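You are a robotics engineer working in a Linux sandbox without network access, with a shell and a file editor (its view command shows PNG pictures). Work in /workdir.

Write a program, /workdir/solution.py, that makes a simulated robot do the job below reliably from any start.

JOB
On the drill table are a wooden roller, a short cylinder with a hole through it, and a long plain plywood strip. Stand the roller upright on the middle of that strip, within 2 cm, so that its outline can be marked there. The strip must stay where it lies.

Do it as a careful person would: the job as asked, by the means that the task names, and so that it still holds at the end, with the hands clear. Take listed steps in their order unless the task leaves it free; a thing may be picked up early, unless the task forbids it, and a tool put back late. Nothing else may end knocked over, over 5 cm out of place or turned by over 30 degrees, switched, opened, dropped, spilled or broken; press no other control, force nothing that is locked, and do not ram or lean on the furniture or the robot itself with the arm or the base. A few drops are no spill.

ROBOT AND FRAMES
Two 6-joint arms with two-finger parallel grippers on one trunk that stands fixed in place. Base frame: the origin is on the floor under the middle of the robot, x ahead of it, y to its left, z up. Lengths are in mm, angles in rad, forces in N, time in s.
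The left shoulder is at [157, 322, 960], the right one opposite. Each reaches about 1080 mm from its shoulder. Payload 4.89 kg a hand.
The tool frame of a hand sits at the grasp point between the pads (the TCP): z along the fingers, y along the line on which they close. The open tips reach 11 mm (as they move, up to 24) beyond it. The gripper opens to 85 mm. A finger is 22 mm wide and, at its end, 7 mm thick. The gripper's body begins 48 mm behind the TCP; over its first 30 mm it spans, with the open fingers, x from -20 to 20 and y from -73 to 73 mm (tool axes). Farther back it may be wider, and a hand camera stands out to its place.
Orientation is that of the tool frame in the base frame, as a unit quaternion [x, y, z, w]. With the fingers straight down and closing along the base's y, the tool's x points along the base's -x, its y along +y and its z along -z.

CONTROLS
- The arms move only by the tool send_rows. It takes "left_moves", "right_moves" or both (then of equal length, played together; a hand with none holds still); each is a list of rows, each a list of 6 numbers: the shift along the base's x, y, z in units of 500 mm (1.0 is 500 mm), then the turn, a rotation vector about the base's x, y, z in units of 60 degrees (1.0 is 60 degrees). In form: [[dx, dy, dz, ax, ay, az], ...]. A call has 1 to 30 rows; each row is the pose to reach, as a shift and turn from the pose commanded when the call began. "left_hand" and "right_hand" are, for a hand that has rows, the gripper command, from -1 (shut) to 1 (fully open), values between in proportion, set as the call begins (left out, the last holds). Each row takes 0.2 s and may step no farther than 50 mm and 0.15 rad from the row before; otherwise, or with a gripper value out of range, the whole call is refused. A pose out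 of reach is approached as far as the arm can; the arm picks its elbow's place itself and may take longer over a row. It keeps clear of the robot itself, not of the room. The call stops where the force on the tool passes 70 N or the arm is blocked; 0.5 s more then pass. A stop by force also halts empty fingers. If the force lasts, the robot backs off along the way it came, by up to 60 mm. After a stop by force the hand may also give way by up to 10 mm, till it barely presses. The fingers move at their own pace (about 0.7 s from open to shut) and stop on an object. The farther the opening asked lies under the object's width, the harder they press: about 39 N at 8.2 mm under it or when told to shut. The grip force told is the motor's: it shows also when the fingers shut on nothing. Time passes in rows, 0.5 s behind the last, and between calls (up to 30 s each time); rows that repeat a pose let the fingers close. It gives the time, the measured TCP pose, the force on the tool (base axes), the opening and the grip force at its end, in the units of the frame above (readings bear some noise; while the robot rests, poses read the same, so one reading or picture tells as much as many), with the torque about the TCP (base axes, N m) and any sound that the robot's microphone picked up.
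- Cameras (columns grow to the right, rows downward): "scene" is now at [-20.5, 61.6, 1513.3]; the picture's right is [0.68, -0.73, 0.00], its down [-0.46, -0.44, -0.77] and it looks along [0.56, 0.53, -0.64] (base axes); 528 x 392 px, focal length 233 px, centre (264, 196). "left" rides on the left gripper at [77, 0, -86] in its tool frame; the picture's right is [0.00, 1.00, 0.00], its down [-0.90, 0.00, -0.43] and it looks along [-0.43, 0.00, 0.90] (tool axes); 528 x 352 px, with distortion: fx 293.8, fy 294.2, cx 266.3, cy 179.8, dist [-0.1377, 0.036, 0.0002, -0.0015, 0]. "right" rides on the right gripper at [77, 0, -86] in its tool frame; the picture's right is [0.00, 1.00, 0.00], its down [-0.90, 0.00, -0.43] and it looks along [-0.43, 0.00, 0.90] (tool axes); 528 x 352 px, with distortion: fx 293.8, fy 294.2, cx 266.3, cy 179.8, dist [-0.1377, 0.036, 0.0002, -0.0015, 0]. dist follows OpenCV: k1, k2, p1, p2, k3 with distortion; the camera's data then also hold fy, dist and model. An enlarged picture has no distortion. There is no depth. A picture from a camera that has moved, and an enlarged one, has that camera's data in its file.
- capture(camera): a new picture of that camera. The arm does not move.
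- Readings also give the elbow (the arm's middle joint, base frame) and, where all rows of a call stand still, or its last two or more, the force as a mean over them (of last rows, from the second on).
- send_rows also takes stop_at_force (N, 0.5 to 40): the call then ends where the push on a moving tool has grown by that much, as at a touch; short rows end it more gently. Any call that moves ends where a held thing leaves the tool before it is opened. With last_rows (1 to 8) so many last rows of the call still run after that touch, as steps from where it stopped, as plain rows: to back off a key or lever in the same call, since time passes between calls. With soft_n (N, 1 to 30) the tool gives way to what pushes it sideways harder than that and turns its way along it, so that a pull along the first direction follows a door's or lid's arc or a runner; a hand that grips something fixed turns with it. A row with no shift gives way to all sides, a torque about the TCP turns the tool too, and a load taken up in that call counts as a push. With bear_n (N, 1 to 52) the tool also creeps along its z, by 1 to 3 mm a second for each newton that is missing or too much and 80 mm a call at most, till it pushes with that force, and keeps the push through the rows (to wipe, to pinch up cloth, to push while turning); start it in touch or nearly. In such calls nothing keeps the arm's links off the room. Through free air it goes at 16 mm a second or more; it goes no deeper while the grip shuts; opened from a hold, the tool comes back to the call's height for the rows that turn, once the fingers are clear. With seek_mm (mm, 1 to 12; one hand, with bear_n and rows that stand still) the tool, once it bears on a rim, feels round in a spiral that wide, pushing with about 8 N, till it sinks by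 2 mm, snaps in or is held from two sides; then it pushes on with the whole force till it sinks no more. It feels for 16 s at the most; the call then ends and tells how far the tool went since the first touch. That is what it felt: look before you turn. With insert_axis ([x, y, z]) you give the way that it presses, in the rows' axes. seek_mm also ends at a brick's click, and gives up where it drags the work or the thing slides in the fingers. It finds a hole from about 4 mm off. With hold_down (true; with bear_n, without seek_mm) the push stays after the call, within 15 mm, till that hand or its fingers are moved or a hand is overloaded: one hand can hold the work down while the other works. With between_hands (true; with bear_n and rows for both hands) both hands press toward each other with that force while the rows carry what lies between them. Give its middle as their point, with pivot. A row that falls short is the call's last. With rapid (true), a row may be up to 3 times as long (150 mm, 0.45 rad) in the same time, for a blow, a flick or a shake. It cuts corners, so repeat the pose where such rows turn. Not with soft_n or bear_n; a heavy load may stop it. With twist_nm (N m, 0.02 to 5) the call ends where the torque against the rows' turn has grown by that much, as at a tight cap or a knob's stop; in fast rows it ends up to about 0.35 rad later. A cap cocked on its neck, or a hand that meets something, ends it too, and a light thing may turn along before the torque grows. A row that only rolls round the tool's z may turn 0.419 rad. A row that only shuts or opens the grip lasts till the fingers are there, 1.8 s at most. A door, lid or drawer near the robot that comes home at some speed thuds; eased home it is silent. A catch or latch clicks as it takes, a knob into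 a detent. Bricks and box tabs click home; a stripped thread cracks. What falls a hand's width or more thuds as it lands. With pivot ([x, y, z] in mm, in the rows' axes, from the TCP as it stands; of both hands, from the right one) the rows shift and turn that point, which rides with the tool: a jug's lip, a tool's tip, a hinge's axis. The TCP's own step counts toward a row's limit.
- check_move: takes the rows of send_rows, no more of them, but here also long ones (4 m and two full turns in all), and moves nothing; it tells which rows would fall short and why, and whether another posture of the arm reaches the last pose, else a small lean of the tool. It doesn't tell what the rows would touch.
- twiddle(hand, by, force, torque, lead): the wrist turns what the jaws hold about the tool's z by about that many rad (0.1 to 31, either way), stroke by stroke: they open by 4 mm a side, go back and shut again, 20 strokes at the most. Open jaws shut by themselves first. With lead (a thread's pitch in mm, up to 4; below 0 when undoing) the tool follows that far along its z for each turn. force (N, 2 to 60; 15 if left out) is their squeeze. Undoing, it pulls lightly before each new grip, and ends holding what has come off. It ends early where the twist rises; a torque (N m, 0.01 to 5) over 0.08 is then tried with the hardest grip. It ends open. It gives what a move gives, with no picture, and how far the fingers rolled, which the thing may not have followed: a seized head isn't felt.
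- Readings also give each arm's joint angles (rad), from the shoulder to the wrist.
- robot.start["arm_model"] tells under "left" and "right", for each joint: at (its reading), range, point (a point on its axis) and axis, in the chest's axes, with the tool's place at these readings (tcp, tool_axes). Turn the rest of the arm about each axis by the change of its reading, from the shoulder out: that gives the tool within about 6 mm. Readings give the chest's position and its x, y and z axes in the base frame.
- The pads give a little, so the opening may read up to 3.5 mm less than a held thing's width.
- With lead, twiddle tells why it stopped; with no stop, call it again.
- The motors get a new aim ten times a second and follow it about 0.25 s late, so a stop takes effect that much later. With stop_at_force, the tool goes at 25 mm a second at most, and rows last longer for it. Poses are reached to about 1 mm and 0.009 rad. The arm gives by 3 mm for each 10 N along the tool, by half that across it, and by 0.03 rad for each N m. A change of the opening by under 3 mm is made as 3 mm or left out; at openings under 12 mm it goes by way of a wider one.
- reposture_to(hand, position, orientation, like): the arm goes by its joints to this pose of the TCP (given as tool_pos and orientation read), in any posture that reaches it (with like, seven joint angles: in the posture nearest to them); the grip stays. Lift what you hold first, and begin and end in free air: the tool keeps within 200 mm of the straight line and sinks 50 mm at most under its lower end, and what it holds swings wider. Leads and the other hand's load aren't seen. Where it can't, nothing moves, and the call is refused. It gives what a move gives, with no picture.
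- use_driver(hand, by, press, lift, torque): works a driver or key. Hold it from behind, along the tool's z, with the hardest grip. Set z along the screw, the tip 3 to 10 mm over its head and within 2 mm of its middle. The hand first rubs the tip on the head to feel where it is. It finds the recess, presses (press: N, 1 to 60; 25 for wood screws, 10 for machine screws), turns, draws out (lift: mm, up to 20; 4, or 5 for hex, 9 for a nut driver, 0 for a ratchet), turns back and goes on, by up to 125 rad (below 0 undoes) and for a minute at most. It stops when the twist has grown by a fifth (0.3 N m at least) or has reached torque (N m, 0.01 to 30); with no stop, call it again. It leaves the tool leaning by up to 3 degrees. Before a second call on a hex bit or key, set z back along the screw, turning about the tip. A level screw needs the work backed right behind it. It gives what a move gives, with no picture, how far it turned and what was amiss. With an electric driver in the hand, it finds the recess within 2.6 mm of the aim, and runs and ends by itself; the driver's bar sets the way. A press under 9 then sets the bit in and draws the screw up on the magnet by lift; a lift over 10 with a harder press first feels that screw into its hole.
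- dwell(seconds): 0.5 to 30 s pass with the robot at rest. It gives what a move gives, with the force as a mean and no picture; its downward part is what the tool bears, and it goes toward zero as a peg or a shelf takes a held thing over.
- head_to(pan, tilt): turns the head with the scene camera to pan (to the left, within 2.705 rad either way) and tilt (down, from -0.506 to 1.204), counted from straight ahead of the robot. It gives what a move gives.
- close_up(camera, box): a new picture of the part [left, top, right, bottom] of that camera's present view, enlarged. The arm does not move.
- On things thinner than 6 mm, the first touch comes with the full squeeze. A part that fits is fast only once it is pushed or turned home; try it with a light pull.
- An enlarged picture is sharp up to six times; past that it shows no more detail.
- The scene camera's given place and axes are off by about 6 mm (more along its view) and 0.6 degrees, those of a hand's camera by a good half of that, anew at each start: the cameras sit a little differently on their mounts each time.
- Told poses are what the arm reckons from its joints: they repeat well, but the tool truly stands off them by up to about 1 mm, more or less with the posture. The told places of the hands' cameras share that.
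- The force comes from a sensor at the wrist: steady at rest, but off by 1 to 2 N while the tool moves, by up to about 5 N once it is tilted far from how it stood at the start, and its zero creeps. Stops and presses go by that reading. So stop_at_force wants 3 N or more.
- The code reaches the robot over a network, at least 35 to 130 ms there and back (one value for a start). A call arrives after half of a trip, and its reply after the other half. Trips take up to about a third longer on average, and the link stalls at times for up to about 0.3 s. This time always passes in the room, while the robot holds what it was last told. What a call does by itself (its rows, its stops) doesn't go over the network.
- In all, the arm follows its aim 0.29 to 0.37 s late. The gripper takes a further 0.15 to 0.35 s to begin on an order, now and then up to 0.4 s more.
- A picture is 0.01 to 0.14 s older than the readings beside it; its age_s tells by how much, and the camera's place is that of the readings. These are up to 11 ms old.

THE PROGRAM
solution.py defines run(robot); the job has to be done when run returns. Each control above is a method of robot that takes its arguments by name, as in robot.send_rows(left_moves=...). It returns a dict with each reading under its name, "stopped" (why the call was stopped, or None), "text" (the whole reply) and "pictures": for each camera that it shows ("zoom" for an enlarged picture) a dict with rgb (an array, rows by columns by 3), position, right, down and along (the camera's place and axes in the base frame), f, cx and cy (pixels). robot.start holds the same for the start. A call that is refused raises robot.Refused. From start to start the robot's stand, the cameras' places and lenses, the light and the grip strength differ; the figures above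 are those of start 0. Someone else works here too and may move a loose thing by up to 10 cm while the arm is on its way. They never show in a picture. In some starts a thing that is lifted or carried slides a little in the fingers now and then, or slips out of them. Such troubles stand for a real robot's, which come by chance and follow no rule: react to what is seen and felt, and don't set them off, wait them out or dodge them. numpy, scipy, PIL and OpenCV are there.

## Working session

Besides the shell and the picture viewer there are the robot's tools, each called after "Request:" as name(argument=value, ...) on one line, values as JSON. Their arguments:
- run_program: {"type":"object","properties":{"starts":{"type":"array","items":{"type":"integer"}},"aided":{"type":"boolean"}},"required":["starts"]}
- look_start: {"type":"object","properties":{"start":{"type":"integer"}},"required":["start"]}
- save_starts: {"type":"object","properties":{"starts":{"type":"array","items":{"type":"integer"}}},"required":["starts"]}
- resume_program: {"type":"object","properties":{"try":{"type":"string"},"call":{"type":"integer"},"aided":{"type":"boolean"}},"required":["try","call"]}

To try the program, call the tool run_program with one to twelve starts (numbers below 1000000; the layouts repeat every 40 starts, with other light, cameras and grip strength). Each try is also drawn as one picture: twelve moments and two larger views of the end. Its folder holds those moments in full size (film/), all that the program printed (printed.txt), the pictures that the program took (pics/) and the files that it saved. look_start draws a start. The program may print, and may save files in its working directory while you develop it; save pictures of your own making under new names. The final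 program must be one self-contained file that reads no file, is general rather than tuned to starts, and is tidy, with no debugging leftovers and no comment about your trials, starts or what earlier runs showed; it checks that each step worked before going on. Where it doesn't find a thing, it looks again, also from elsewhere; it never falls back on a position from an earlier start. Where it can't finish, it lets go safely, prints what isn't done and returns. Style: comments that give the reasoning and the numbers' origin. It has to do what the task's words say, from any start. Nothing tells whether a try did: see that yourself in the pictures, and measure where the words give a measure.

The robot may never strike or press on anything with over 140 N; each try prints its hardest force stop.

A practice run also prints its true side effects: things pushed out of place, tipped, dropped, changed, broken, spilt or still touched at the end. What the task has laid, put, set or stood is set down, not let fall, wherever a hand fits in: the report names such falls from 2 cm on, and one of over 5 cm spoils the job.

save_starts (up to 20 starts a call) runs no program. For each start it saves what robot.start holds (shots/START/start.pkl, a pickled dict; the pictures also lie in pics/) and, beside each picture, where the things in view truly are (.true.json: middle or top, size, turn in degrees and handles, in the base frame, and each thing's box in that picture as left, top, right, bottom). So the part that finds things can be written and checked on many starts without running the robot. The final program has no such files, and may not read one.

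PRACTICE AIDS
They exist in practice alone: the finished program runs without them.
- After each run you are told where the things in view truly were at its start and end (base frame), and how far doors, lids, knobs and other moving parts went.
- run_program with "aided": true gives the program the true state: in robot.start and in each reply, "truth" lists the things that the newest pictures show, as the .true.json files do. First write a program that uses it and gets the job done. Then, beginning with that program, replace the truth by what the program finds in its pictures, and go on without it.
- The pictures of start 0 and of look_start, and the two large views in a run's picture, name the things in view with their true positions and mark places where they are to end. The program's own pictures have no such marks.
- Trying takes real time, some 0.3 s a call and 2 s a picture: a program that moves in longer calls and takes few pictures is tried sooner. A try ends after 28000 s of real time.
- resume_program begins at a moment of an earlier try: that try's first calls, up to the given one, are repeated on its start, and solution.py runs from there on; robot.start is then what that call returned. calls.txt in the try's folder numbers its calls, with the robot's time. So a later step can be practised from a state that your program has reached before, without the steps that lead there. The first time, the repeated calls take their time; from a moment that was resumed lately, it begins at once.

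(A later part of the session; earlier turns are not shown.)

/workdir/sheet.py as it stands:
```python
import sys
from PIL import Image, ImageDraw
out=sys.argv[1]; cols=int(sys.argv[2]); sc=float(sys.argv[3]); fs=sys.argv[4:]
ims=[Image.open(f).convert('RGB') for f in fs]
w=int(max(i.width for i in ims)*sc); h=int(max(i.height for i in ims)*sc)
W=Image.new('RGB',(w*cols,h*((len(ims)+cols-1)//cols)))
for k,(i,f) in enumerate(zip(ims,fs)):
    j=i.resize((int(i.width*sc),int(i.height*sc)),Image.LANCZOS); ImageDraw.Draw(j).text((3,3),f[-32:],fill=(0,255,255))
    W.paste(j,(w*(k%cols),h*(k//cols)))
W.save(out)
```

Request:
run_program(starts=[40,41,42,43,44,45,46,47,48,49,50,51], aided=false)

```text
start 40: the program ran to its end; ended at 51 s after 36 calls; force stops 0; side effects: none; picture: runs/010_start40/film.png
truly, at the start (base frame, mm): wooden roller middle [660.0, 330.0, 855.0], turned -90.0 degrees; plywood strip middle [733.0, 474.0, 850.0], turned -57.0 degrees; support board middle [697.0, 439.0, 834.0], turned -57.0 degrees; disc sander middle [340.0, 930.0, 1177.0], turned -90.0 degrees
truly, at the end (base frame, mm): wooden roller middle [732.0, 472.0, 888.0], turned -89.0 degrees; plywood strip middle [733.0, 474.0, 850.0], turned -57.0 degrees; electric drill middle [889.0, 313.0, 1120.0], slid to -0.0 (shut 0.0, open 48.0); chuck sleeve middle [863.0, 270.0, 990.0], turned to 0.0 degrees (shut 0.0, open 180.0); drill chuck middle [863.0, 270.0, 981.0], turned to 0.0 degrees (shut 0.0, open 360.0); support board middle [697.0, 439.0, 834.0], turned -57.0 degrees; drill bit middle [863.0, 270.0, 920.0], turned -90.0 degrees; drill carriage middle [1009.0, 395.0, 1035.0], slid to -0.0 (shut 0.0, open 27.0); backing board middle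 [832.0, 232.0, 834.0], turned -57.0 degrees; clamp trigger middle [961.0, 189.0, 999.0], turned to -0.0 degrees (shut 0.0, open 14.0); drill fence middle [918.0, 309.0, 852.0], slid to 0.0 (shut 0.0, open 20.0); boom crank middle [1017.0, 494.0, 978.0], turned to -0.0 degrees (shut 0.0, open 280.0)
truly, parts that move: gear slider slides from 0 (shut) to 22 (open) mm: -0 at the start, -0 to -0 on the way, -0 at the end; electric drill slides from 0 (shut) to 48 (open) mm: -0 at the start, -0 to -0 on the way, -0 at the end; chuck sleeve turns from 0 (shut) to 180 (open) degrees: 0 at the start, 0 to 0 on the way, 0 at the end; drill chuck turns from 0 (shut) to 360 (open) degrees: 0 at the start, 0 to 0 on the way, 0 at the end; orange clamp lever turns from 0 (shut) to 80 (open) degrees: -0 at the start, -0 to -0 on the way, -0 at the end; clamp trigger turns from 0 (shut) to 14 (open) degrees: -0 at the start, -0 to -0 on the way, -0 at the end; drill carriage slides from 0 (shut) to 27 (open) mm: -0 at the start, -0 to -0 on the way, -0 at the end; drill fence slides from 0 (shut) to 20 (open) mm: 0 at the start, 0 to 0 on the way, 0 at the end
Done: the roller stands upright on the strip, 3 mm from its middle.

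start 41: the program ran to its end; ended at 88 s after 61 calls; force stops 0; side effects: none; picture: runs/010_start41/film.png
truly, at the start (base frame, mm): wooden roller middle [771.0, -304.0, 855.0], turned -135.0 degrees; plywood strip middle [924.0, -254.0, 850.0], turned -102.0 degrees; drill bit middle [872.0, -490.0, 920.0], turned -135.0 degrees; electric drill middle [921.0, -478.0, 1120.0], slid to -0.0 (shut 0.0, open 48.0); backing board middle [823.0, -494.0, 834.0], turned -102.0 degrees; bar clamp middle [895.0, -619.0, 898.0], turned -102.0 degrees; stop block middle [858.0, -577.0, 863.0], turned -102.0 degrees; clamp jaw middle [898.0, -620.0, 934.0], slid to 50.2 (shut 0.0, open 100.0)
truly, at the end (base frame, mm): wooden roller middle [924.0, -251.0, 888.0], turned -123.0 degrees; plywood strip middle [924.0, -254.0, 850.0], turned -102.0 degrees; electric drill middle [921.0, -478.0, 1120.0], slid to -0.0 (shut 0.0, open 48.0); orange clamp lever middle [1011.0, -435.0, 1104.0], turned to -0.0 degrees (shut 0.0, open 80.0); chuck sleeve middle [872.0, -490.0, 990.0], turned to 0.0 degrees (shut 0.0, open 180.0); drill chuck middle [872.0, -490.0, 981.0], turned to 0.0 degrees (shut 0.0, open 360.0); support board middle [874.0, -252.0, 834.0], turned -102.0 degrees; drill bit middle [872.0, -490.0, 920.0], turned -135.0 degrees; drill carriage middle [1064.0, -504.0, 1035.0], slid to -0.0 (shut 0.0, open 27.0); backing board middle [823.0, -494.0, 834.0], turned -102.0 degrees; drill fence middle [939.0, -501.0, 852.0], slid to 0.0 (shut 0.0, open 20.0); boom crank middle [1139.0, -440.0, 978.0], turned to -0.0 degrees (shut 0.0, open 280.0)
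truly, parts that move: electric drill slides from 0 (shut) to 48 (open) mm: -0 at the start, -0 to -0 on the way, -0 at the end; clamp jaw slides from 0 (shut) to 100 (open) mm: 50.2 at the start, 50.2 to 50.2 on the way, 50.2 at the end; orange clamp lever turns from 0 (shut) to 80 (open) degrees: -0 at the start, -0 to -0 on the way, -0 at the end; clamp trigger turns from 0 (shut) to 14 (open) degrees: -0 at the start, -0 to -0 on the way, -0 at the end; drill carriage slides from 0 (shut) to 27 (open) mm: -0 at the start, -0 to -0 on the way, -0 at the end; drill fence slides from 0 (shut) to 20 (open) mm: 0 at the start, 0 to 0 on the way, 0 at the end; gear slider slides from 0 (shut) to 22 (open) mm: -0 at the start, -0 to -0 on the way, -0 at the end; clamp release button slides from 0 (shut) to 4 (open) mm: -0 at the start, -0 to -0 on the way, -0 at the end
Done: the roller stands upright on the strip, 0 mm from its middle.

start 42: the program ran to its end; ended at 52 s after 41 calls; force stops 0; side effects: none; picture: runs/010_start42/film.png
truly, at the start (base frame, mm): wooden roller middle [735.0, -269.0, 855.0], turned -135.0 degrees; plywood strip middle [889.0, -218.0, 850.0], turned -102.0 degrees; clamp trigger middle [849.0, -581.0, 999.0], turned to -0.0 degrees (shut 0.0, open 14.0); bar clamp middle [860.0, -584.0, 898.0], turned -102.0 degrees; electric drill middle [886.0, -442.0, 1120.0], slid to -0.0 (shut 0.0, open 48.0); drill bit middle [837.0, -454.0, 920.0], turned -135.0 degrees; backing board middle [788.0, -459.0, 834.0], turned -102.0 degrees; stop block middle [823.0, -542.0, 863.0], turned -102.0 degrees; clamp jaw middle [863.0, -584.0, 934.0], slid to 50.2 (shut 0.0, open 100.0)
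truly, at the end (base frame, mm): wooden roller middle [888.0, -213.0, 888.0], turned -139.0 degrees; plywood strip middle [889.0, -218.0, 850.0], turned -102.0 degrees; electric drill middle [886.0, -442.0, 1120.0], slid to -0.0 (shut 0.0, open 48.0); chuck sleeve middle [837.0, -454.0, 990.0], turned to 0.0 degrees (shut 0.0, open 180.0); drill chuck middle [837.0, -454.0, 981.0], turned to 0.0 degrees (shut 0.0, open 360.0); support board middle [839.0, -217.0, 834.0], turned -102.0 degrees; drill bit middle [837.0, -454.0, 920.0], turned -135.0 degrees; drill carriage middle [1028.0, -469.0, 1035.0], slid to -0.0 (shut 0.0, open 27.0); backing board middle [788.0, -459.0, 834.0], turned -102.0 degrees; drill fence middle [903.0, -466.0, 852.0], slid to 0.0 (shut 0.0, open 20.0); boom crank middle [1104.0, -405.0, 978.0], turned to -0.0 degrees (shut 0.0, open 280.0)
truly, parts that move: clamp trigger turns from 0 (shut) to 14 (open) degrees: -0 at the start, -0 to -0 on the way, -0 at the end; electric drill slides from 0 (shut) to 48 (open) mm: -0 at the start, -0 to -0 on the way, -0 at the end; clamp jaw slides from 0 (shut) to 100 (open) mm: 50.2 at the start, 50.2 to 50.2 on the way, 50.2 at the end; gear slider slides from 0 (shut) to 22 (open) mm: -0 at the start, -0 to -0 on the way, -0 at the end; chuck sleeve turns from 0 (shut) to 180 (open) degrees: 0 at the start, 0 to 0 on the way, 0 at the end; drill run switch slides from 0 (shut) to 16 (open) mm: 0 at the start, 0 to 0 on the way, 0 at the end; drill chuck turns from 0 (shut) to 360 (open) degrees: 0 at the start, 0 to 0 on the way, 0 at the end; orange clamp lever turns from 0 (shut) to 80 (open) degrees: -0 at the start, -0 to -0 on the way, -0 at the end
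Done: the roller stands upright on the strip, 2 mm from its middle.

start 43: the program ran to its end; ended at 50 s after 36 calls; force stops 0; side effects: none; picture: runs/010_start43/film.png
truly, at the start (base frame, mm): wooden roller middle [660.0, 330.0, 855.0], turned -90.0 degrees; plywood strip middle [733.0, 474.0, 850.0], turned -57.0 degrees; support board middle [697.0, 439.0, 834.0], turned -57.0 degrees
truly, at the end (base frame, mm): wooden roller middle [728.0, 477.0, 888.0], turned -89.0 degrees; plywood strip middle [733.0, 474.0, 850.0], turned -57.0 degrees; electric drill middle [889.0, 313.0, 1120.0], slid to -0.0 (shut 0.0, open 48.0); chuck sleeve middle [863.0, 270.0, 990.0], turned to 0.0 degrees (shut 0.0, open 180.0); drill chuck middle [863.0, 270.0, 981.0], turned to 0.0 degrees (shut 0.0, open 360.0); support board middle [697.0, 439.0, 834.0], turned -57.0 degrees; drill bit middle [863.0, 270.0, 920.0], turned -90.0 degrees; drill carriage middle [1009.0, 395.0, 1035.0], slid to -0.0 (shut 0.0, open 27.0); backing board middle [832.0, 232.0, 834.0], turned -57.0 degrees; clamp trigger middle [961.0, 189.0, 999.0], turned to -0.0 degrees (shut 0.0, open 14.0); drill fence middle [918.0, 309.0, 852.0], slid to 0.0 (shut 0.0, open 20.0); boom crank middle [1017.0, 494.0, 978.0], turned to -0.0 degrees (shut 0.0, open 280.0)
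truly, parts that move: chuck sleeve turns from 0 (shut) to 180 (open) degrees: 0 at the start, 0 to 0 on the way, 0 at the end; drill chuck turns from 0 (shut) to 360 (open) degrees: 0 at the start, 0 to 0 on the way, 0 at the end; electric drill slides from 0 (shut) to 48 (open) mm: -0 at the start, -0 to -0 on the way, -0 at the end; gear slider slides from 0 (shut) to 22 (open) mm: -0 at the start, -0 to -0 on the way, -0 at the end; orange clamp lever turns from 0 (shut) to 80 (open) degrees: -0 at the start, -0 to -0 on the way, -0 at the end; clamp trigger turns from 0 (shut) to 14 (open) degrees: -0 at the start, -0 to -0 on the way, -0 at the end; drill carriage slides from 0 (shut) to 27 (open) mm: -0 at the start, -0 to -0 on the way, -0 at the end; drill fence slides from 0 (shut) to 20 (open) mm: 0 at the start, 0 to 0 on the way, 0 at the end
Done: the roller stands upright on the strip, 3 mm from its middle.

start 44: the program ran to its end; ended at 137 s after 89 calls; force stops 0; side effects: none; picture: runs/010_start44/film.png
truly, at the start (base frame, mm): wooden roller middle [771.0, -304.0, 855.0], turned -135.0 degrees; plywood strip middle [924.0, -254.0, 850.0], turned -102.0 degrees; drill bit middle [872.0, -490.0, 920.0], turned -135.0 degrees; electric drill middle [921.0, -478.0, 1120.0], slid to -0.0 (shut 0.0, open 48.0); backing board middle [823.0, -494.0, 834.0], turned -102.0 degrees; bar clamp middle [895.0, -619.0, 898.0], turned -102.0 degrees; clamp trigger middle [884.0, -617.0, 999.0], turned to -0.0 degrees (shut 0.0, open 14.0); stop block middle [858.0, -577.0, 863.0], turned -102.0 degrees; clamp jaw middle [898.0, -620.0, 934.0], slid to 50.2 (shut 0.0, open 100.0); clear case lid middle [872.0, 324.0,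 1015.0], turned to 0.0 degrees (shut 0.0, open 120.0)
truly, at the end (base frame, mm): wooden roller middle [927.0, -251.0, 888.0], turned 11.0 degrees; plywood strip middle [924.0, -254.0, 850.0], turned -102.0 degrees; electric drill middle [921.0, -478.0, 1120.0], slid to -0.0 (shut 0.0, open 48.0); chuck sleeve middle [872.0, -490.0, 990.0], turned to 0.0 degrees (shut 0.0, open 180.0); drill chuck middle [872.0, -490.0, 981.0], turned to 0.0 degrees (shut 0.0, open 360.0); support board middle [874.0, -252.0, 834.0], turned -102.0 degrees; drill bit middle [872.0, -490.0, 920.0], turned -135.0 degrees; drill carriage middle [1064.0, -504.0, 1035.0], slid to -0.0 (shut 0.0, open 27.0); backing board middle [823.0, -494.0, 834.0], turned -102.0 degrees; drill fence middle [939.0, -501.0, 852.0], slid to 0.0 (shut 0.0, open 20.0); boom crank middle [1139.0, -440.0, 978.0], turned to -0.0 degrees (shut 0.0, open 280.0)
truly, parts that move: electric drill slides from 0 (shut) to 48 (open) mm: -0 at the start, -0 to -0 on the way, -0 at the end; clamp trigger turns from 0 (shut) to 14 (open) degrees: -0 at the start, -0 to -0 on the way, -0 at the end; clamp jaw slides from 0 (shut) to 100 (open) mm: 50.2 at the start, 50.2 to 50.2 on the way, 50.2 at the end; clear case lid turns from 0 (shut) to 120 (open) degrees: 0 at the start, 0 to 0 on the way, 0 at the end; gear slider slides from 0 (shut) to 22 (open) mm: -0 at the start, -0 to -0 on the way, -0 at the end; chuck sleeve turns from 0 (shut) to 180 (open) degrees: 0 at the start, 0 to 0 on the way, 0 at the end; drill chuck turns from 0 (shut) to 360 (open) degrees: 0 at the start, 0 to 0 on the way, 0 at the end; orange clamp lever turns from 0 (shut) to 80 (open) degrees: -0 at the start, -0 to -0 on the way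, -0 at the end
Done: the roller stands upright on the strip, 2 mm from its middle.

start 45: the program ran to its end; ended at 49 s after 38 calls; force stops 0; side effects: none; picture: runs/010_start45/film.png
truly, at the start (base frame, mm): wooden roller middle [735.0, -269.0, 855.0], turned -135.0 degrees; plywood strip middle [889.0, -219.0, 850.0], turned -102.0 degrees; gear slider middle [795.0, -465.0, 1091.0], slid to -0.0 (shut 0.0, open 22.0); electric drill middle [886.0, -443.0, 1120.0], slid to -0.0 (shut 0.0, open 48.0); chuck sleeve middle [836.0, -454.0, 990.0], turned to 0.0 degrees (shut 0.0, open 180.0); drill chuck middle [836.0, -454.0, 981.0], turned to 0.0 degrees (shut 0.0, open 360.0); clamp trigger middle [849.0, -581.0, 999.0], turned to -0.0 degrees (shut 0.0, open 14.0); drill bit middle [836.0, -454.0, 920.0], turned -135.0 degrees; bar clamp middle [859.0, -584.0, 898.0], turned -102.0 degrees; clamp jaw middle [863.0, -584.0, 934.0], slid to 50.2 (shut 0.0, open 100.0); backing board middle [788.0, -459.0, 834.0], turned -102.0 degrees; stop block middle [823.0, -542.0, 863.0], turned -102.0 degrees; orange clamp lever middle [975.0, -400.0, 1104.0], turned to -0.0 degrees (shut 0.0, open 80.0); feed lever middle [979.0, -542.0, 1098.0], turned to -0.0 degrees (shut 0.0, open 100.0); drill fence middle [903.0, -466.0, 852.0], slid to 0.0 (shut 0.0, open 20.0)
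truly, at the end (base frame, mm): wooden roller middle [887.0, -217.0, 888.0], turned -125.0 degrees; plywood strip middle [889.0, -219.0, 850.0], turned -102.0 degrees; electric drill middle [886.0, -443.0, 1120.0], slid to -0.0 (shut 0.0, open 48.0); gear slider middle [795.0, -465.0, 1091.0], slid to -0.0 (shut 0.0, open 22.0); orange clamp lever middle [975.0, -400.0, 1104.0], turned to -0.0 degrees (shut 0.0, open 80.0); chuck sleeve middle [836.0, -454.0, 990.0], turned to 0.0 degrees (shut 0.0, open 180.0); drill chuck middle [836.0, -454.0, 981.0], turned to 0.0 degrees (shut 0.0, open 360.0); support board middle [839.0, -217.0, 834.0], turned -102.0 degrees; drill bit middle [836.0, -454.0, 920.0], turned -135.0 degrees; drill carriage middle [1028.0, -469.0, 1035.0], slid to -0.0 (shut 0.0, open 27.0); backing board middle [788.0, -459.0, 834.0], turned -102.0 degrees; drill fence middle [903.0, -466.0, 852.0], slid to 0.0 (shut 0.0, open 20.0); boom crank middle [1104.0, -405.0, 978.0], turned to -0.0 degrees (shut 0.0, open 280.0)
truly, parts that move: gear slider slides from 0 (shut) to 22 (open) mm: -0 at the start, -0 to -0 on the way, -0 at the end; electric drill slides from 0 (shut) to 48 (open) mm: -0 at the start, -0 to -0 on the way, -0 at the end; chuck sleeve turns from 0 (shut) to 180 (open) degrees: 0 at the start, 0 to 0 on the way, 0 at the end; drill chuck turns from 0 (shut) to 360 (open) degrees: 0 at the start, 0 to 0 on the way, 0 at the end; clamp trigger turns from 0 (shut) to 14 (open) degrees: -0 at the start, -0 to -0 on the way, -0 at the end; clamp jaw slides from 0 (shut) to 100 (open) mm: 50.2 at the start, 50.2 to 50.2 on the way, 50.2 at the end; orange clamp lever turns from 0 (shut) to 80 (open) degrees: -0 at the start,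 -0 to -0 on the way, -0 at the end; feed lever turns from 0 (shut) to 100 (open) degrees: -0 at the start, -0 to -0 on the way, -0 at the end
Done: the roller stands upright on the strip, 3 mm from its middle.

start 46: the program ran to its end; ended at 52 s after 40 calls; force stops 0; side effects: none; picture: runs/010_start46/film.png
truly, at the start (base frame, mm): wooden roller middle [660.0, 330.0, 855.0], turned -90.0 degrees; plywood strip middle [733.0, 474.0, 850.0], turned -57.0 degrees; support board middle [697.0, 439.0, 834.0], turned -57.0 degrees; sander switch middle [325.0, 894.0, 1254.0], slid to 0.0 (shut 0.0, open 12.0); disc sander middle [340.0, 930.0, 1177.0], turned -90.0 degrees; backing board middle [832.0, 233.0, 834.0], turned -57.0 degrees; drill bit middle [863.0, 270.0, 920.0], turned -90.0 degrees; bar clamp middle [971.0, 195.0, 898.0], turned -57.0 degrees; electric drill middle [889.0, 313.0, 1120.0], slid to -0.0 (shut 0.0, open 48.0); clamp trigger middle [961.0, 189.0, 999.0], turned to -0.0 degrees (shut 0.0, open 14.0); stop block middle [915.0, 199.0, 863.0], turned -57.0 degrees
truly, at the end (base frame, mm): wooden roller middle [732.0, 473.0, 888.0], turned -80.0 degrees; plywood strip middle [733.0, 474.0, 850.0], turned -57.0 degrees; electric drill middle [889.0, 313.0, 1120.0], slid to -0.0 (shut 0.0, open 48.0); orange clamp lever middle [922.0, 407.0, 1104.0], turned to -0.0 degrees (shut 0.0, open 80.0); chuck sleeve middle [863.0, 270.0, 990.0], turned to 0.0 degrees (shut 0.0, open 180.0); drill chuck middle [863.0, 270.0, 981.0], turned to 0.0 degrees (shut 0.0, open 360.0); support board middle [697.0, 439.0, 834.0], turned -57.0 degrees; drill bit middle [863.0, 270.0, 920.0], turned -90.0 degrees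; drill carriage middle [1009.0, 395.0, 1035.0], slid to -0.0 (shut 0.0, open 27.0); backing board middle [832.0, 233.0, 834.0], turned -57.0 degrees; clamp trigger middle [961.0, 189.0, 999.0], turned to -0.0 degrees (shut 0.0, open 14.0); drill fence middle [918.0, 309.0, 852.0], slid to 0.0 (shut 0.0, open 20.0); boom crank middle [1017.0, 494.0, 978.0], turned to -0.0 degrees (shut 0.0, open 280.0)
truly, parts that move: sander switch slides from 0 (shut) to 12 (open) mm: 0 at the start, 0 to 0 on the way, 0 at the end; electric drill slides from 0 (shut) to 48 (open) mm: -0 at the start, -0 to -0 on the way, -0 at the end; clamp trigger turns from 0 (shut) to 14 (open) degrees: -0 at the start, -0 to -0 on the way, -0 at the end; chuck sleeve turns from 0 (shut) to 180 (open) degrees: 0 at the start, 0 to 0 on the way, 0 at the end; drill chuck turns from 0 (shut) to 360 (open) degrees: 0 at the start, 0 to 0 on the way, 0 at the end; gear slider slides from 0 (shut) to 22 (open) mm: -0 at the start, -0 to -0 on the way, -0 at the end; orange clamp lever turns from 0 (shut) to 80 (open) degrees: -0 at the start, -0 to -0 on the way, -0 at the end; drill carriage slides from 0 (shut) to 27 (open) mm: -0 at the start, -0 to -0 on the way, -0 at the end
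Done: the roller stands upright on the strip, 3 mm from its middle.

start 47: the program ran to its end; ended at 51 s after 36 calls; force stops 0; side effects: none; picture: runs/010_start47/film.png
truly, at the start (base frame, mm): wooden roller middle [771.0, -304.0, 855.0], turned -135.0 degrees; plywood strip middle [924.0, -254.0, 850.0], turned -102.0 degrees; electric drill middle [921.0, -478.0, 1120.0], slid to -0.0 (shut 0.0, open 48.0)
truly, at the end (base frame, mm): wooden roller middle [922.0, -250.0, 888.0], turned -132.0 degrees; plywood strip middle [924.0, -254.0, 850.0], turned -102.0 degrees; electric drill middle [921.0, -478.0, 1120.0], slid to -0.0 (shut 0.0, open 48.0); orange clamp lever middle [1011.0, -435.0, 1104.0], turned to -0.0 degrees (shut 0.0, open 80.0); chuck sleeve middle [872.0, -490.0, 990.0], turned to 0.0 degrees (shut 0.0, open 180.0); drill chuck middle [872.0, -490.0, 981.0], turned to 0.0 degrees (shut 0.0, open 360.0); support board middle [874.0, -252.0, 834.0], turned -102.0 degrees; drill bit middle [872.0, -490.0, 920.0], turned -135.0 degrees; drill carriage middle [1064.0, -504.0, 1035.0], slid to -0.0 (shut 0.0, open 27.0); backing board middle [823.0, -494.0, 834.0], turned -102.0 degrees; drill fence middle [939.0, -501.0, 852.0], slid to 0.0 (shut 0.0, open 20.0); boom crank middle [1139.0, -440.0, 978.0], turned to -0.0 degrees (shut 0.0, open 280.0)
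truly, parts that move: electric drill slides from 0 (shut) to 48 (open) mm: -0 at the start, -0 to -0 on the way, -0 at the end; orange clamp lever turns from 0 (shut) to 80 (open) degrees: -0 at the start, -0 to -0 on the way, -0 at the end; clamp trigger turns from 0 (shut) to 14 (open) degrees: -0 at the start, -0 to -0 on the way, -0 at the end; drill carriage slides from 0 (shut) to 27 (open) mm: -0 at the start, -0 to -0 on the way, -0 at the end; drill fence slides from 0 (shut) to 20 (open) mm: 0 at the start, 0 to 0 on the way, 0 at the end; clamp jaw slides from 0 (shut) to 100 (open) mm: 50.2 at the start, 50.2 to 50.2 on the way, 50.2 at the end; gear slider slides from 0 (shut) to 22 (open) mm: -0 at the start, -0 to -0 on the way, -0 at the end; clamp release button slides from 0 (shut) to 4 (open) mm: -0 at the start, -0 to -0 on the way, -0 at the end
Done: the roller stands upright on the strip, 2 mm from its middle.

start 48: the program ran to its end; ended at 48 s after 40 calls; force stops 0; side effects: none; picture: runs/010_start48/film.png
truly, at the start (base frame, mm): wooden roller middle [735.0, -269.0, 855.0], turned -135.0 degrees; plywood strip middle [889.0, -218.0, 850.0], turned -102.0 degrees; gear slider middle [796.0, -465.0, 1091.0], slid to -0.0 (shut 0.0, open 22.0); chuck sleeve middle [837.0, -454.0, 990.0], turned to 0.0 degrees (shut 0.0, open 180.0); drill chuck middle [837.0, -454.0, 981.0], turned to 0.0 degrees (shut 0.0, open 360.0); clamp trigger middle [849.0, -581.0, 999.0], turned to -0.0 degrees (shut 0.0, open 14.0); bar clamp middle [860.0, -584.0, 898.0], turned -102.0 degrees; electric drill middle [886.0, -442.0, 1120.0], slid to -0.0 (shut 0.0, open 48.0); drill bit middle [837.0, -454.0, 920.0], turned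 -135.0 degrees; clamp jaw middle [863.0, -584.0, 934.0], slid to 50.2 (shut 0.0, open 100.0); stop block middle [823.0, -542.0, 863.0], turned -102.0 degrees; backing board middle [788.0, -459.0, 834.0], turned -102.0 degrees; clear case lid middle [837.0, 359.0, 1015.0], turned to 0.0 degrees (shut 0.0, open 120.0); orange clamp lever middle [975.0, -399.0, 1104.0], turned to -0.0 degrees (shut 0.0, open 80.0); drill fence middle [903.0, -466.0, 852.0], slid to 0.0 (shut 0.0, open 20.0); fence knob middle [921.0, -608.0, 860.0], turned to 0.0 degrees (shut 0.0, open 180.0)
truly, at the end (base frame, mm): wooden roller middle [889.0, -216.0, 888.0], turned -134.0 degrees; plywood strip middle [889.0, -218.0, 850.0], turned -102.0 degrees; gear slider middle [796.0, -465.0, 1091.0], slid to -0.0 (shut 0.0, open 22.0); electric drill middle [886.0, -442.0, 1120.0], slid to -0.0 (shut 0.0, open 48.0); orange clamp lever middle [975.0, -399.0, 1104.0], turned to -0.0 degrees (shut 0.0, open 80.0); chuck sleeve middle [837.0, -454.0, 990.0], turned to 0.0 degrees (shut 0.0, open 180.0); drill chuck middle [837.0, -454.0, 981.0], turned to 0.0 degrees (shut 0.0, open 360.0); support board middle [839.0, -217.0, 834.0], turned -102.0 degrees; drill bit middle [837.0, -454.0, 920.0], turned -135.0 degrees; drill carriage middle [1028.0, -469.0, 1035.0], slid to -0.0 (shut 0.0, open 27.0); backing board middle [788.0, -459.0, 834.0], turned -102.0 degrees; drill fence middle [903.0, -466.0, 852.0], slid to 0.0 (shut 0.0, open 20.0); boom crank middle [1104.0, -405.0, 978.0], turned to -0.0 degrees (shut 0.0, open 280.0)
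truly, parts that move: gear slider slides from 0 (shut) to 22 (open) mm: -0 at the start, -0 to -0 on the way, -0 at the end; chuck sleeve turns from 0 (shut) to 180 (open) degrees: 0 at the start, 0 to 0 on the way, 0 at the end; drill chuck turns from 0 (shut) to 360 (open) degrees: 0 at the start, 0 to 0 on the way, 0 at the end; clamp trigger turns from 0 (shut) to 14 (open) degrees: -0 at the start, -0 to -0 on the way, -0 at the end; electric drill slides from 0 (shut) to 48 (open) mm: -0 at the start, -0 to -0 on the way, -0 at the end; clamp jaw slides from 0 (shut) to 100 (open) mm: 50.2 at the start, 50.2 to 50.2 on the way, 50.2 at the end; clear case lid turns from 0 (shut) to 120 (open) degrees: 0 at the start, 0 to 0 on the way, 0 at the end; orange clamp lever turns from 0 (shut) to 80 (open) degrees: -0 at the start, -0 to -0 on the way, -0 at the end
Done: the roller stands upright on the strip, 0 mm from its middle.

start 49: the program ran to its end; ended at 50 s after 36 calls; force stops 0; side effects: none; picture: runs/010_start49/film.png
truly, at the start (base frame, mm): wooden roller middle [660.0, 330.0, 855.0], turned -90.0 degrees; plywood strip middle [733.0, 474.0, 850.0], turned -57.0 degrees; support board middle [697.0, 439.0, 834.0], turned -57.0 degrees; orange clamp lever middle [922.0, 407.0, 1104.0], turned to -0.0 degrees (shut 0.0, open 80.0); electric drill middle [889.0, 313.0, 1120.0], slid to -0.0 (shut 0.0, open 48.0)
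truly, at the end (base frame, mm): wooden roller middle [731.0, 476.0, 888.0], turned -90.0 degrees; plywood strip middle [733.0, 474.0, 850.0], turned -57.0 degrees; gear slider middle [841.0, 234.0, 1091.0], slid to -0.0 (shut 0.0, open 22.0); electric drill middle [889.0, 313.0, 1120.0], slid to -0.0 (shut 0.0, open 48.0); orange clamp lever middle [922.0, 407.0, 1104.0], turned to -0.0 degrees (shut 0.0, open 80.0); chuck sleeve middle [863.0, 270.0, 990.0], turned to 0.0 degrees (shut 0.0, open 180.0); drill chuck middle [863.0, 270.0, 981.0], turned to 0.0 degrees (shut 0.0, open 360.0); support board middle [697.0, 439.0, 834.0], turned -57.0 degrees; drill bit middle [863.0, 270.0, 920.0], turned -90.0 degrees; drill carriage middle [1009.0, 395.0, 1035.0], slid to -0.0 (shut 0.0, open 27.0); backing board middle [832.0, 232.0, 834.0], turned -57.0 degrees; clamp trigger middle [961.0, 189.0, 999.0], turned to -0.0 degrees (shut 0.0, open 14.0); drill fence middle [918.0, 309.0, 852.0], slid to 0.0 (shut 0.0, open 20.0); boom crank middle [1017.0, 494.0, 978.0], turned to -0.0 degrees (shut 0.0, open 280.0)
truly, parts that move: orange clamp lever turns from 0 (shut) to 80 (open) degrees: -0 at the start, -0 to -0 on the way, -0 at the end; electric drill slides from 0 (shut) to 48 (open) mm: -0 at the start, -0 to -0 on the way, -0 at the end; drill run switch slides from 0 (shut) to 16 (open) mm: 0 at the start, 0 to 0 on the way, 0 at the end; gear slider slides from 0 (shut) to 22 (open) mm: -0 at the start, -0 to -0 on the way, -0 at the end; chuck sleeve turns from 0 (shut) to 180 (open) degrees: 0 at the start, 0 to 0 on the way, 0 at the end; drill chuck turns from 0 (shut) to 360 (open) degrees: 0 at the start, 0 to 0 on the way, 0 at the end; clamp trigger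 turns from 0 (shut) to 14 (open) degrees: -0 at the start, -0 to -0 on the way, -0 at the end; drill carriage slides from 0 (shut) to 27 (open) mm: -0 at the start, -0 to -0 on the way, -0 at the end
Done: the roller stands upright on the strip, 2 mm from its middle.

start 50: the program ran to its end; ended at 56 s after 41 calls; force stops 0; side effects: none; picture: runs/010_start50/film.png
truly, at the start (base frame, mm): wooden roller middle [771.0, -304.0, 855.0], turned -135.0 degrees; plywood strip middle [924.0, -254.0, 850.0], turned -102.0 degrees
truly, at the end (base frame, mm): wooden roller middle [925.0, -250.0, 888.0], turned -124.0 degrees; plywood strip middle [924.0, -254.0, 850.0], turned -102.0 degrees; electric drill middle [921.0, -478.0, 1120.0], slid to -0.0 (shut 0.0, open 48.0); orange clamp lever middle [1011.0, -435.0, 1104.0], turned to -0.0 degrees (shut 0.0, open 80.0); chuck sleeve middle [872.0, -490.0, 990.0], turned to 0.0 degrees (shut 0.0, open 180.0); support board middle [874.0, -252.0, 834.0], turned -102.0 degrees; drill chuck middle [872.0, -490.0, 981.0], turned to 0.0 degrees (shut 0.0, open 360.0); drill bit middle [872.0, -490.0, 920.0], turned -135.0 degrees; drill carriage middle [1064.0, -504.0, 1035.0], slid to -0.0 (shut 0.0, open 27.0); backing board middle [823.0, -494.0, 834.0], turned -102.0 degrees; drill fence middle [939.0, -501.0, 852.0], slid to 0.0 (shut 0.0, open 20.0); boom crank middle [1139.0, -440.0, 978.0], turned to -0.0 degrees (shut 0.0, open 280.0)
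truly, parts that move: electric drill slides from 0 (shut) to 48 (open) mm: -0 at the start, -0 to -0 on the way, -0 at the end; orange clamp lever turns from 0 (shut) to 80 (open) degrees: -0 at the start, -0 to -0 on the way, -0 at the end; clamp trigger turns from 0 (shut) to 14 (open) degrees: -0 at the start, -0 to -0 on the way, -0 at the end; drill carriage slides from 0 (shut) to 27 (open) mm: -0 at the start, -0 to -0 on the way, -0 at the end; drill fence slides from 0 (shut) to 20 (open) mm: 0 at the start, 0 to 0 on the way, 0 at the end; clamp jaw slides from 0 (shut) to 100 (open) mm: 50.2 at the start, 50.2 to 50.2 on the way, 50.2 at the end; clamp release button slides from 0 (shut) to 4 (open) mm: -0 at the start, -0 to -0 on the way, -0 at the end; chuck sleeve turns from 0 (shut) to 180 (open) degrees: 0 at the start, 0 to 0 on the way, 0 at the end
Done: the roller stands upright on the strip, 1 mm from its middle.

start 51: the program ran to its end; ended at 52 s after 41 calls; force stops 0; side effects: none; picture: runs/010_start51/film.png
truly, at the start (base frame, mm): wooden roller middle [735.0, -269.0, 855.0], turned -135.0 degrees; plywood strip middle [889.0, -218.0, 850.0], turned -102.0 degrees; backing board middle [788.0, -459.0, 834.0], turned -102.0 degrees; drill bit middle [837.0, -454.0, 920.0], turned -135.0 degrees; bar clamp middle [860.0, -584.0, 898.0], turned -102.0 degrees; clear case lid middle [837.0, 359.0, 1015.0], turned to 0.0 degrees (shut 0.0, open 120.0); clamp trigger middle [849.0, -581.0, 999.0], turned to -0.0 degrees (shut 0.0, open 14.0); stop block middle [823.0, -542.0, 863.0], turned -102.0 degrees; electric drill middle [886.0, -442.0, 1120.0], slid to -0.0 (shut 0.0, open 48.0); clamp jaw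 middle [863.0, -584.0, 934.0], slid to 50.2 (shut 0.0, open 100.0); dowel case middle [849.0, 371.0, 980.0], turned -135.0 degrees
truly, at the end (base frame, mm): wooden roller middle [888.0, -218.0, 888.0], turned -133.0 degrees; plywood strip middle [889.0, -218.0, 850.0], turned -102.0 degrees; electric drill middle [886.0, -442.0, 1120.0], slid to -0.0 (shut 0.0, open 48.0); orange clamp lever middle [975.0, -399.0, 1104.0], turned to -0.0 degrees (shut 0.0, open 80.0); chuck sleeve middle [837.0, -454.0, 990.0], turned to 0.0 degrees (shut 0.0, open 180.0); drill chuck middle [837.0, -454.0, 981.0], turned to 0.0 degrees (shut 0.0, open 360.0); support board middle [839.0, -217.0, 834.0], turned -102.0 degrees; drill bit middle [837.0, -454.0, 920.0], turned -135.0 degrees; drill carriage middle [1028.0, -469.0, 1035.0], slid to -0.0 (shut 0.0, open 27.0); backing board middle [788.0, -459.0, 834.0], turned -102.0 degrees; drill fence middle [903.0, -466.0, 852.0], slid to 0.0 (shut 0.0, open 20.0); boom crank middle [1104.0, -405.0, 978.0], turned to -0.0 degrees (shut 0.0, open 280.0)
truly, parts that move: clear case lid turns from 0 (shut) to 120 (open) degrees: 0 at the start, 0 to 0 on the way, 0 at the end; clamp trigger turns from 0 (shut) to 14 (open) degrees: -0 at the start, -0 to -0 on the way, -0 at the end; electric drill slides from 0 (shut) to 48 (open) mm: -0 at the start, -0 to -0 on the way, -0 at the end; clamp jaw slides from 0 (shut) to 100 (open) mm: 50.2 at the start, 50.2 to 50.2 on the way, 50.2 at the end; drill chuck turns from 0 (shut) to 360 (open) degrees: 0 at the start, 0 to 0 on the way, 0 at the end; orange clamp lever turns from 0 (shut) to 80 (open) degrees: -0 at the start, -0 to -0 on the way, -0 at the end; drill carriage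 slides from 0 (shut) to 27 (open) mm: -0 at the start, -0 to -0 on the way, -0 at the end; drill fence slides from 0 (shut) to 20 (open) mm: 0 at the start, 0 to 0 on the way, 0 at the end
Done: the roller stands upright on the strip, 1 mm from its middle.
```

```bash
cd /workdir && ls runs/010_start44/pics | grep png | tr '\n' ' '; echo; ls runs/010_start41/pics | grep png | tr '\n' ' '; echo; cat runs/010_start44/calls.txt | tr '\n' ';'; python3 sheet.py /tmp/a.png 6 0.5 $(ls runs/010_start44/pics/*right.png | tail -n +2); python3 sheet.py /tmp/b.png 6 0.5 $(ls runs/010_start41/pics/*right.png | tail -n +2)
```

```text
000_left.png 000_right.png 000_scene.png 001_zoom.png 002_zoom.png 007_right.png 009_right.png 011_right.png 014_right.png 016_right.png 019_right.png 021_right.png 025_right.png 028_right.png 030_right.png 033_right.png 038_right.png 040_right.png 043_right.png 045_right.png 050_right.png 053_right.png 056_right.png 058_right.png 060_right.png 067_right.png 069_right.png 072_right.png 074_right.png 079_right.png 082_right.png 085_right.png 087_right.png 091_right.png 094_right.png 096_right.png 099_right.png 106_right.png 108_right.png 
000_left.png 000_right.png 000_scene.png 001_zoom.png 002_zoom.png 006_right.png 009_right.png 011_right.png 014_right.png 016_right.png 019_right.png 021_right.png 025_right.png 029_right.png 034_right.png 036_right.png 039_right.png 041_right.png 044_right.png 047_right.png 050_right.png 053_right.png 056_right.png 058_right.png 061_right.png 063_right.png 067_right.png 072_right.png 074_right.png 
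1 0.1 s close_up;2 0.4 s close_up;3 2.7 s send_rows;4 3.7 s send_rows;5 5.7 s send_rows;6 5.9 s capture;7 7.6 s send_rows;8 7.8 s capture;9 10.3 s send_rows;10 10.4 s capture;11 12.0 s send_rows;12 12.2 s capture;13 15.6 s send_rows;14 15.8 s capture;15 17.4 s send_rows;16 17.6 s capture;17 21.4 s send_rows;18 21.6 s capture;19 23.5 s send_rows;20 25.3 s send_rows;21 25.4 s capture;22 28.9 s send_rows;23 29.1 s capture;24 32.8 s send_rows;25 32.9 s capture;26 36.3 s send_rows;27 36.5 s capture;28 38.5 s send_rows;29 40.1 s send_rows;30 42.7 s send_rows;31 42.8 s capture;32 44.5 s send_rows;33 44.6 s capture;34 49.9 s send_rows;35 50.1 s capture;36 51.5 s send_rows;37 51.6 s capture;38 53.4 s send_rows;39 54.6 s send_rows;40 59.0 s send_rows;41 59.1 s capture;42 61.5 s send_rows;43 62.9 s send_rows;44 63.0 s capture;45 64.2 s send_rows;46 64.3 s capture;47 65.5 s send_rows;48 65.7 s capture;49 68.0 s send_rows;50 68.2 s capture;51 70.2 s send_rows;52 75.2 s send_rows;53 81.0 s send_rows;54 83.2 s send_rows;55 83.3 s capture;56 85.0 s send_rows;57 85.1 s capture;58 90.5 s send_rows;59 90.6 s capture;60 92.0 s send_rows;61 92.2 s capture;62 94.0 s send_rows;63 95.2 s send_rows;64 99.6 s send_rows;65 99.8 s capture;66 102.0 s send_rows;67 103.5 s send_rows;68 103.6 s capture;69 105.5 s send_rows;70 105.7 s capture;71 107.0 s send_rows;72 107.1 s capture;73 113.1 s send_rows;74 115.3 s send_rows;75 115.5 s capture;76 119.1 s send_rows;77 119.2 s capture;78 120.4 s send_rows;79 120.5 s capture;80 121.7 s send_rows;81 123.3 s send_rows;82 123.4 s capture;83 125.4 s send_rows;84 126.8 s send_rows;85 132.6 s send_rows;86 134.8 s send_rows;87 135.0 s capture;88 136.8 s send_rows;89 136.9 s capture;
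```

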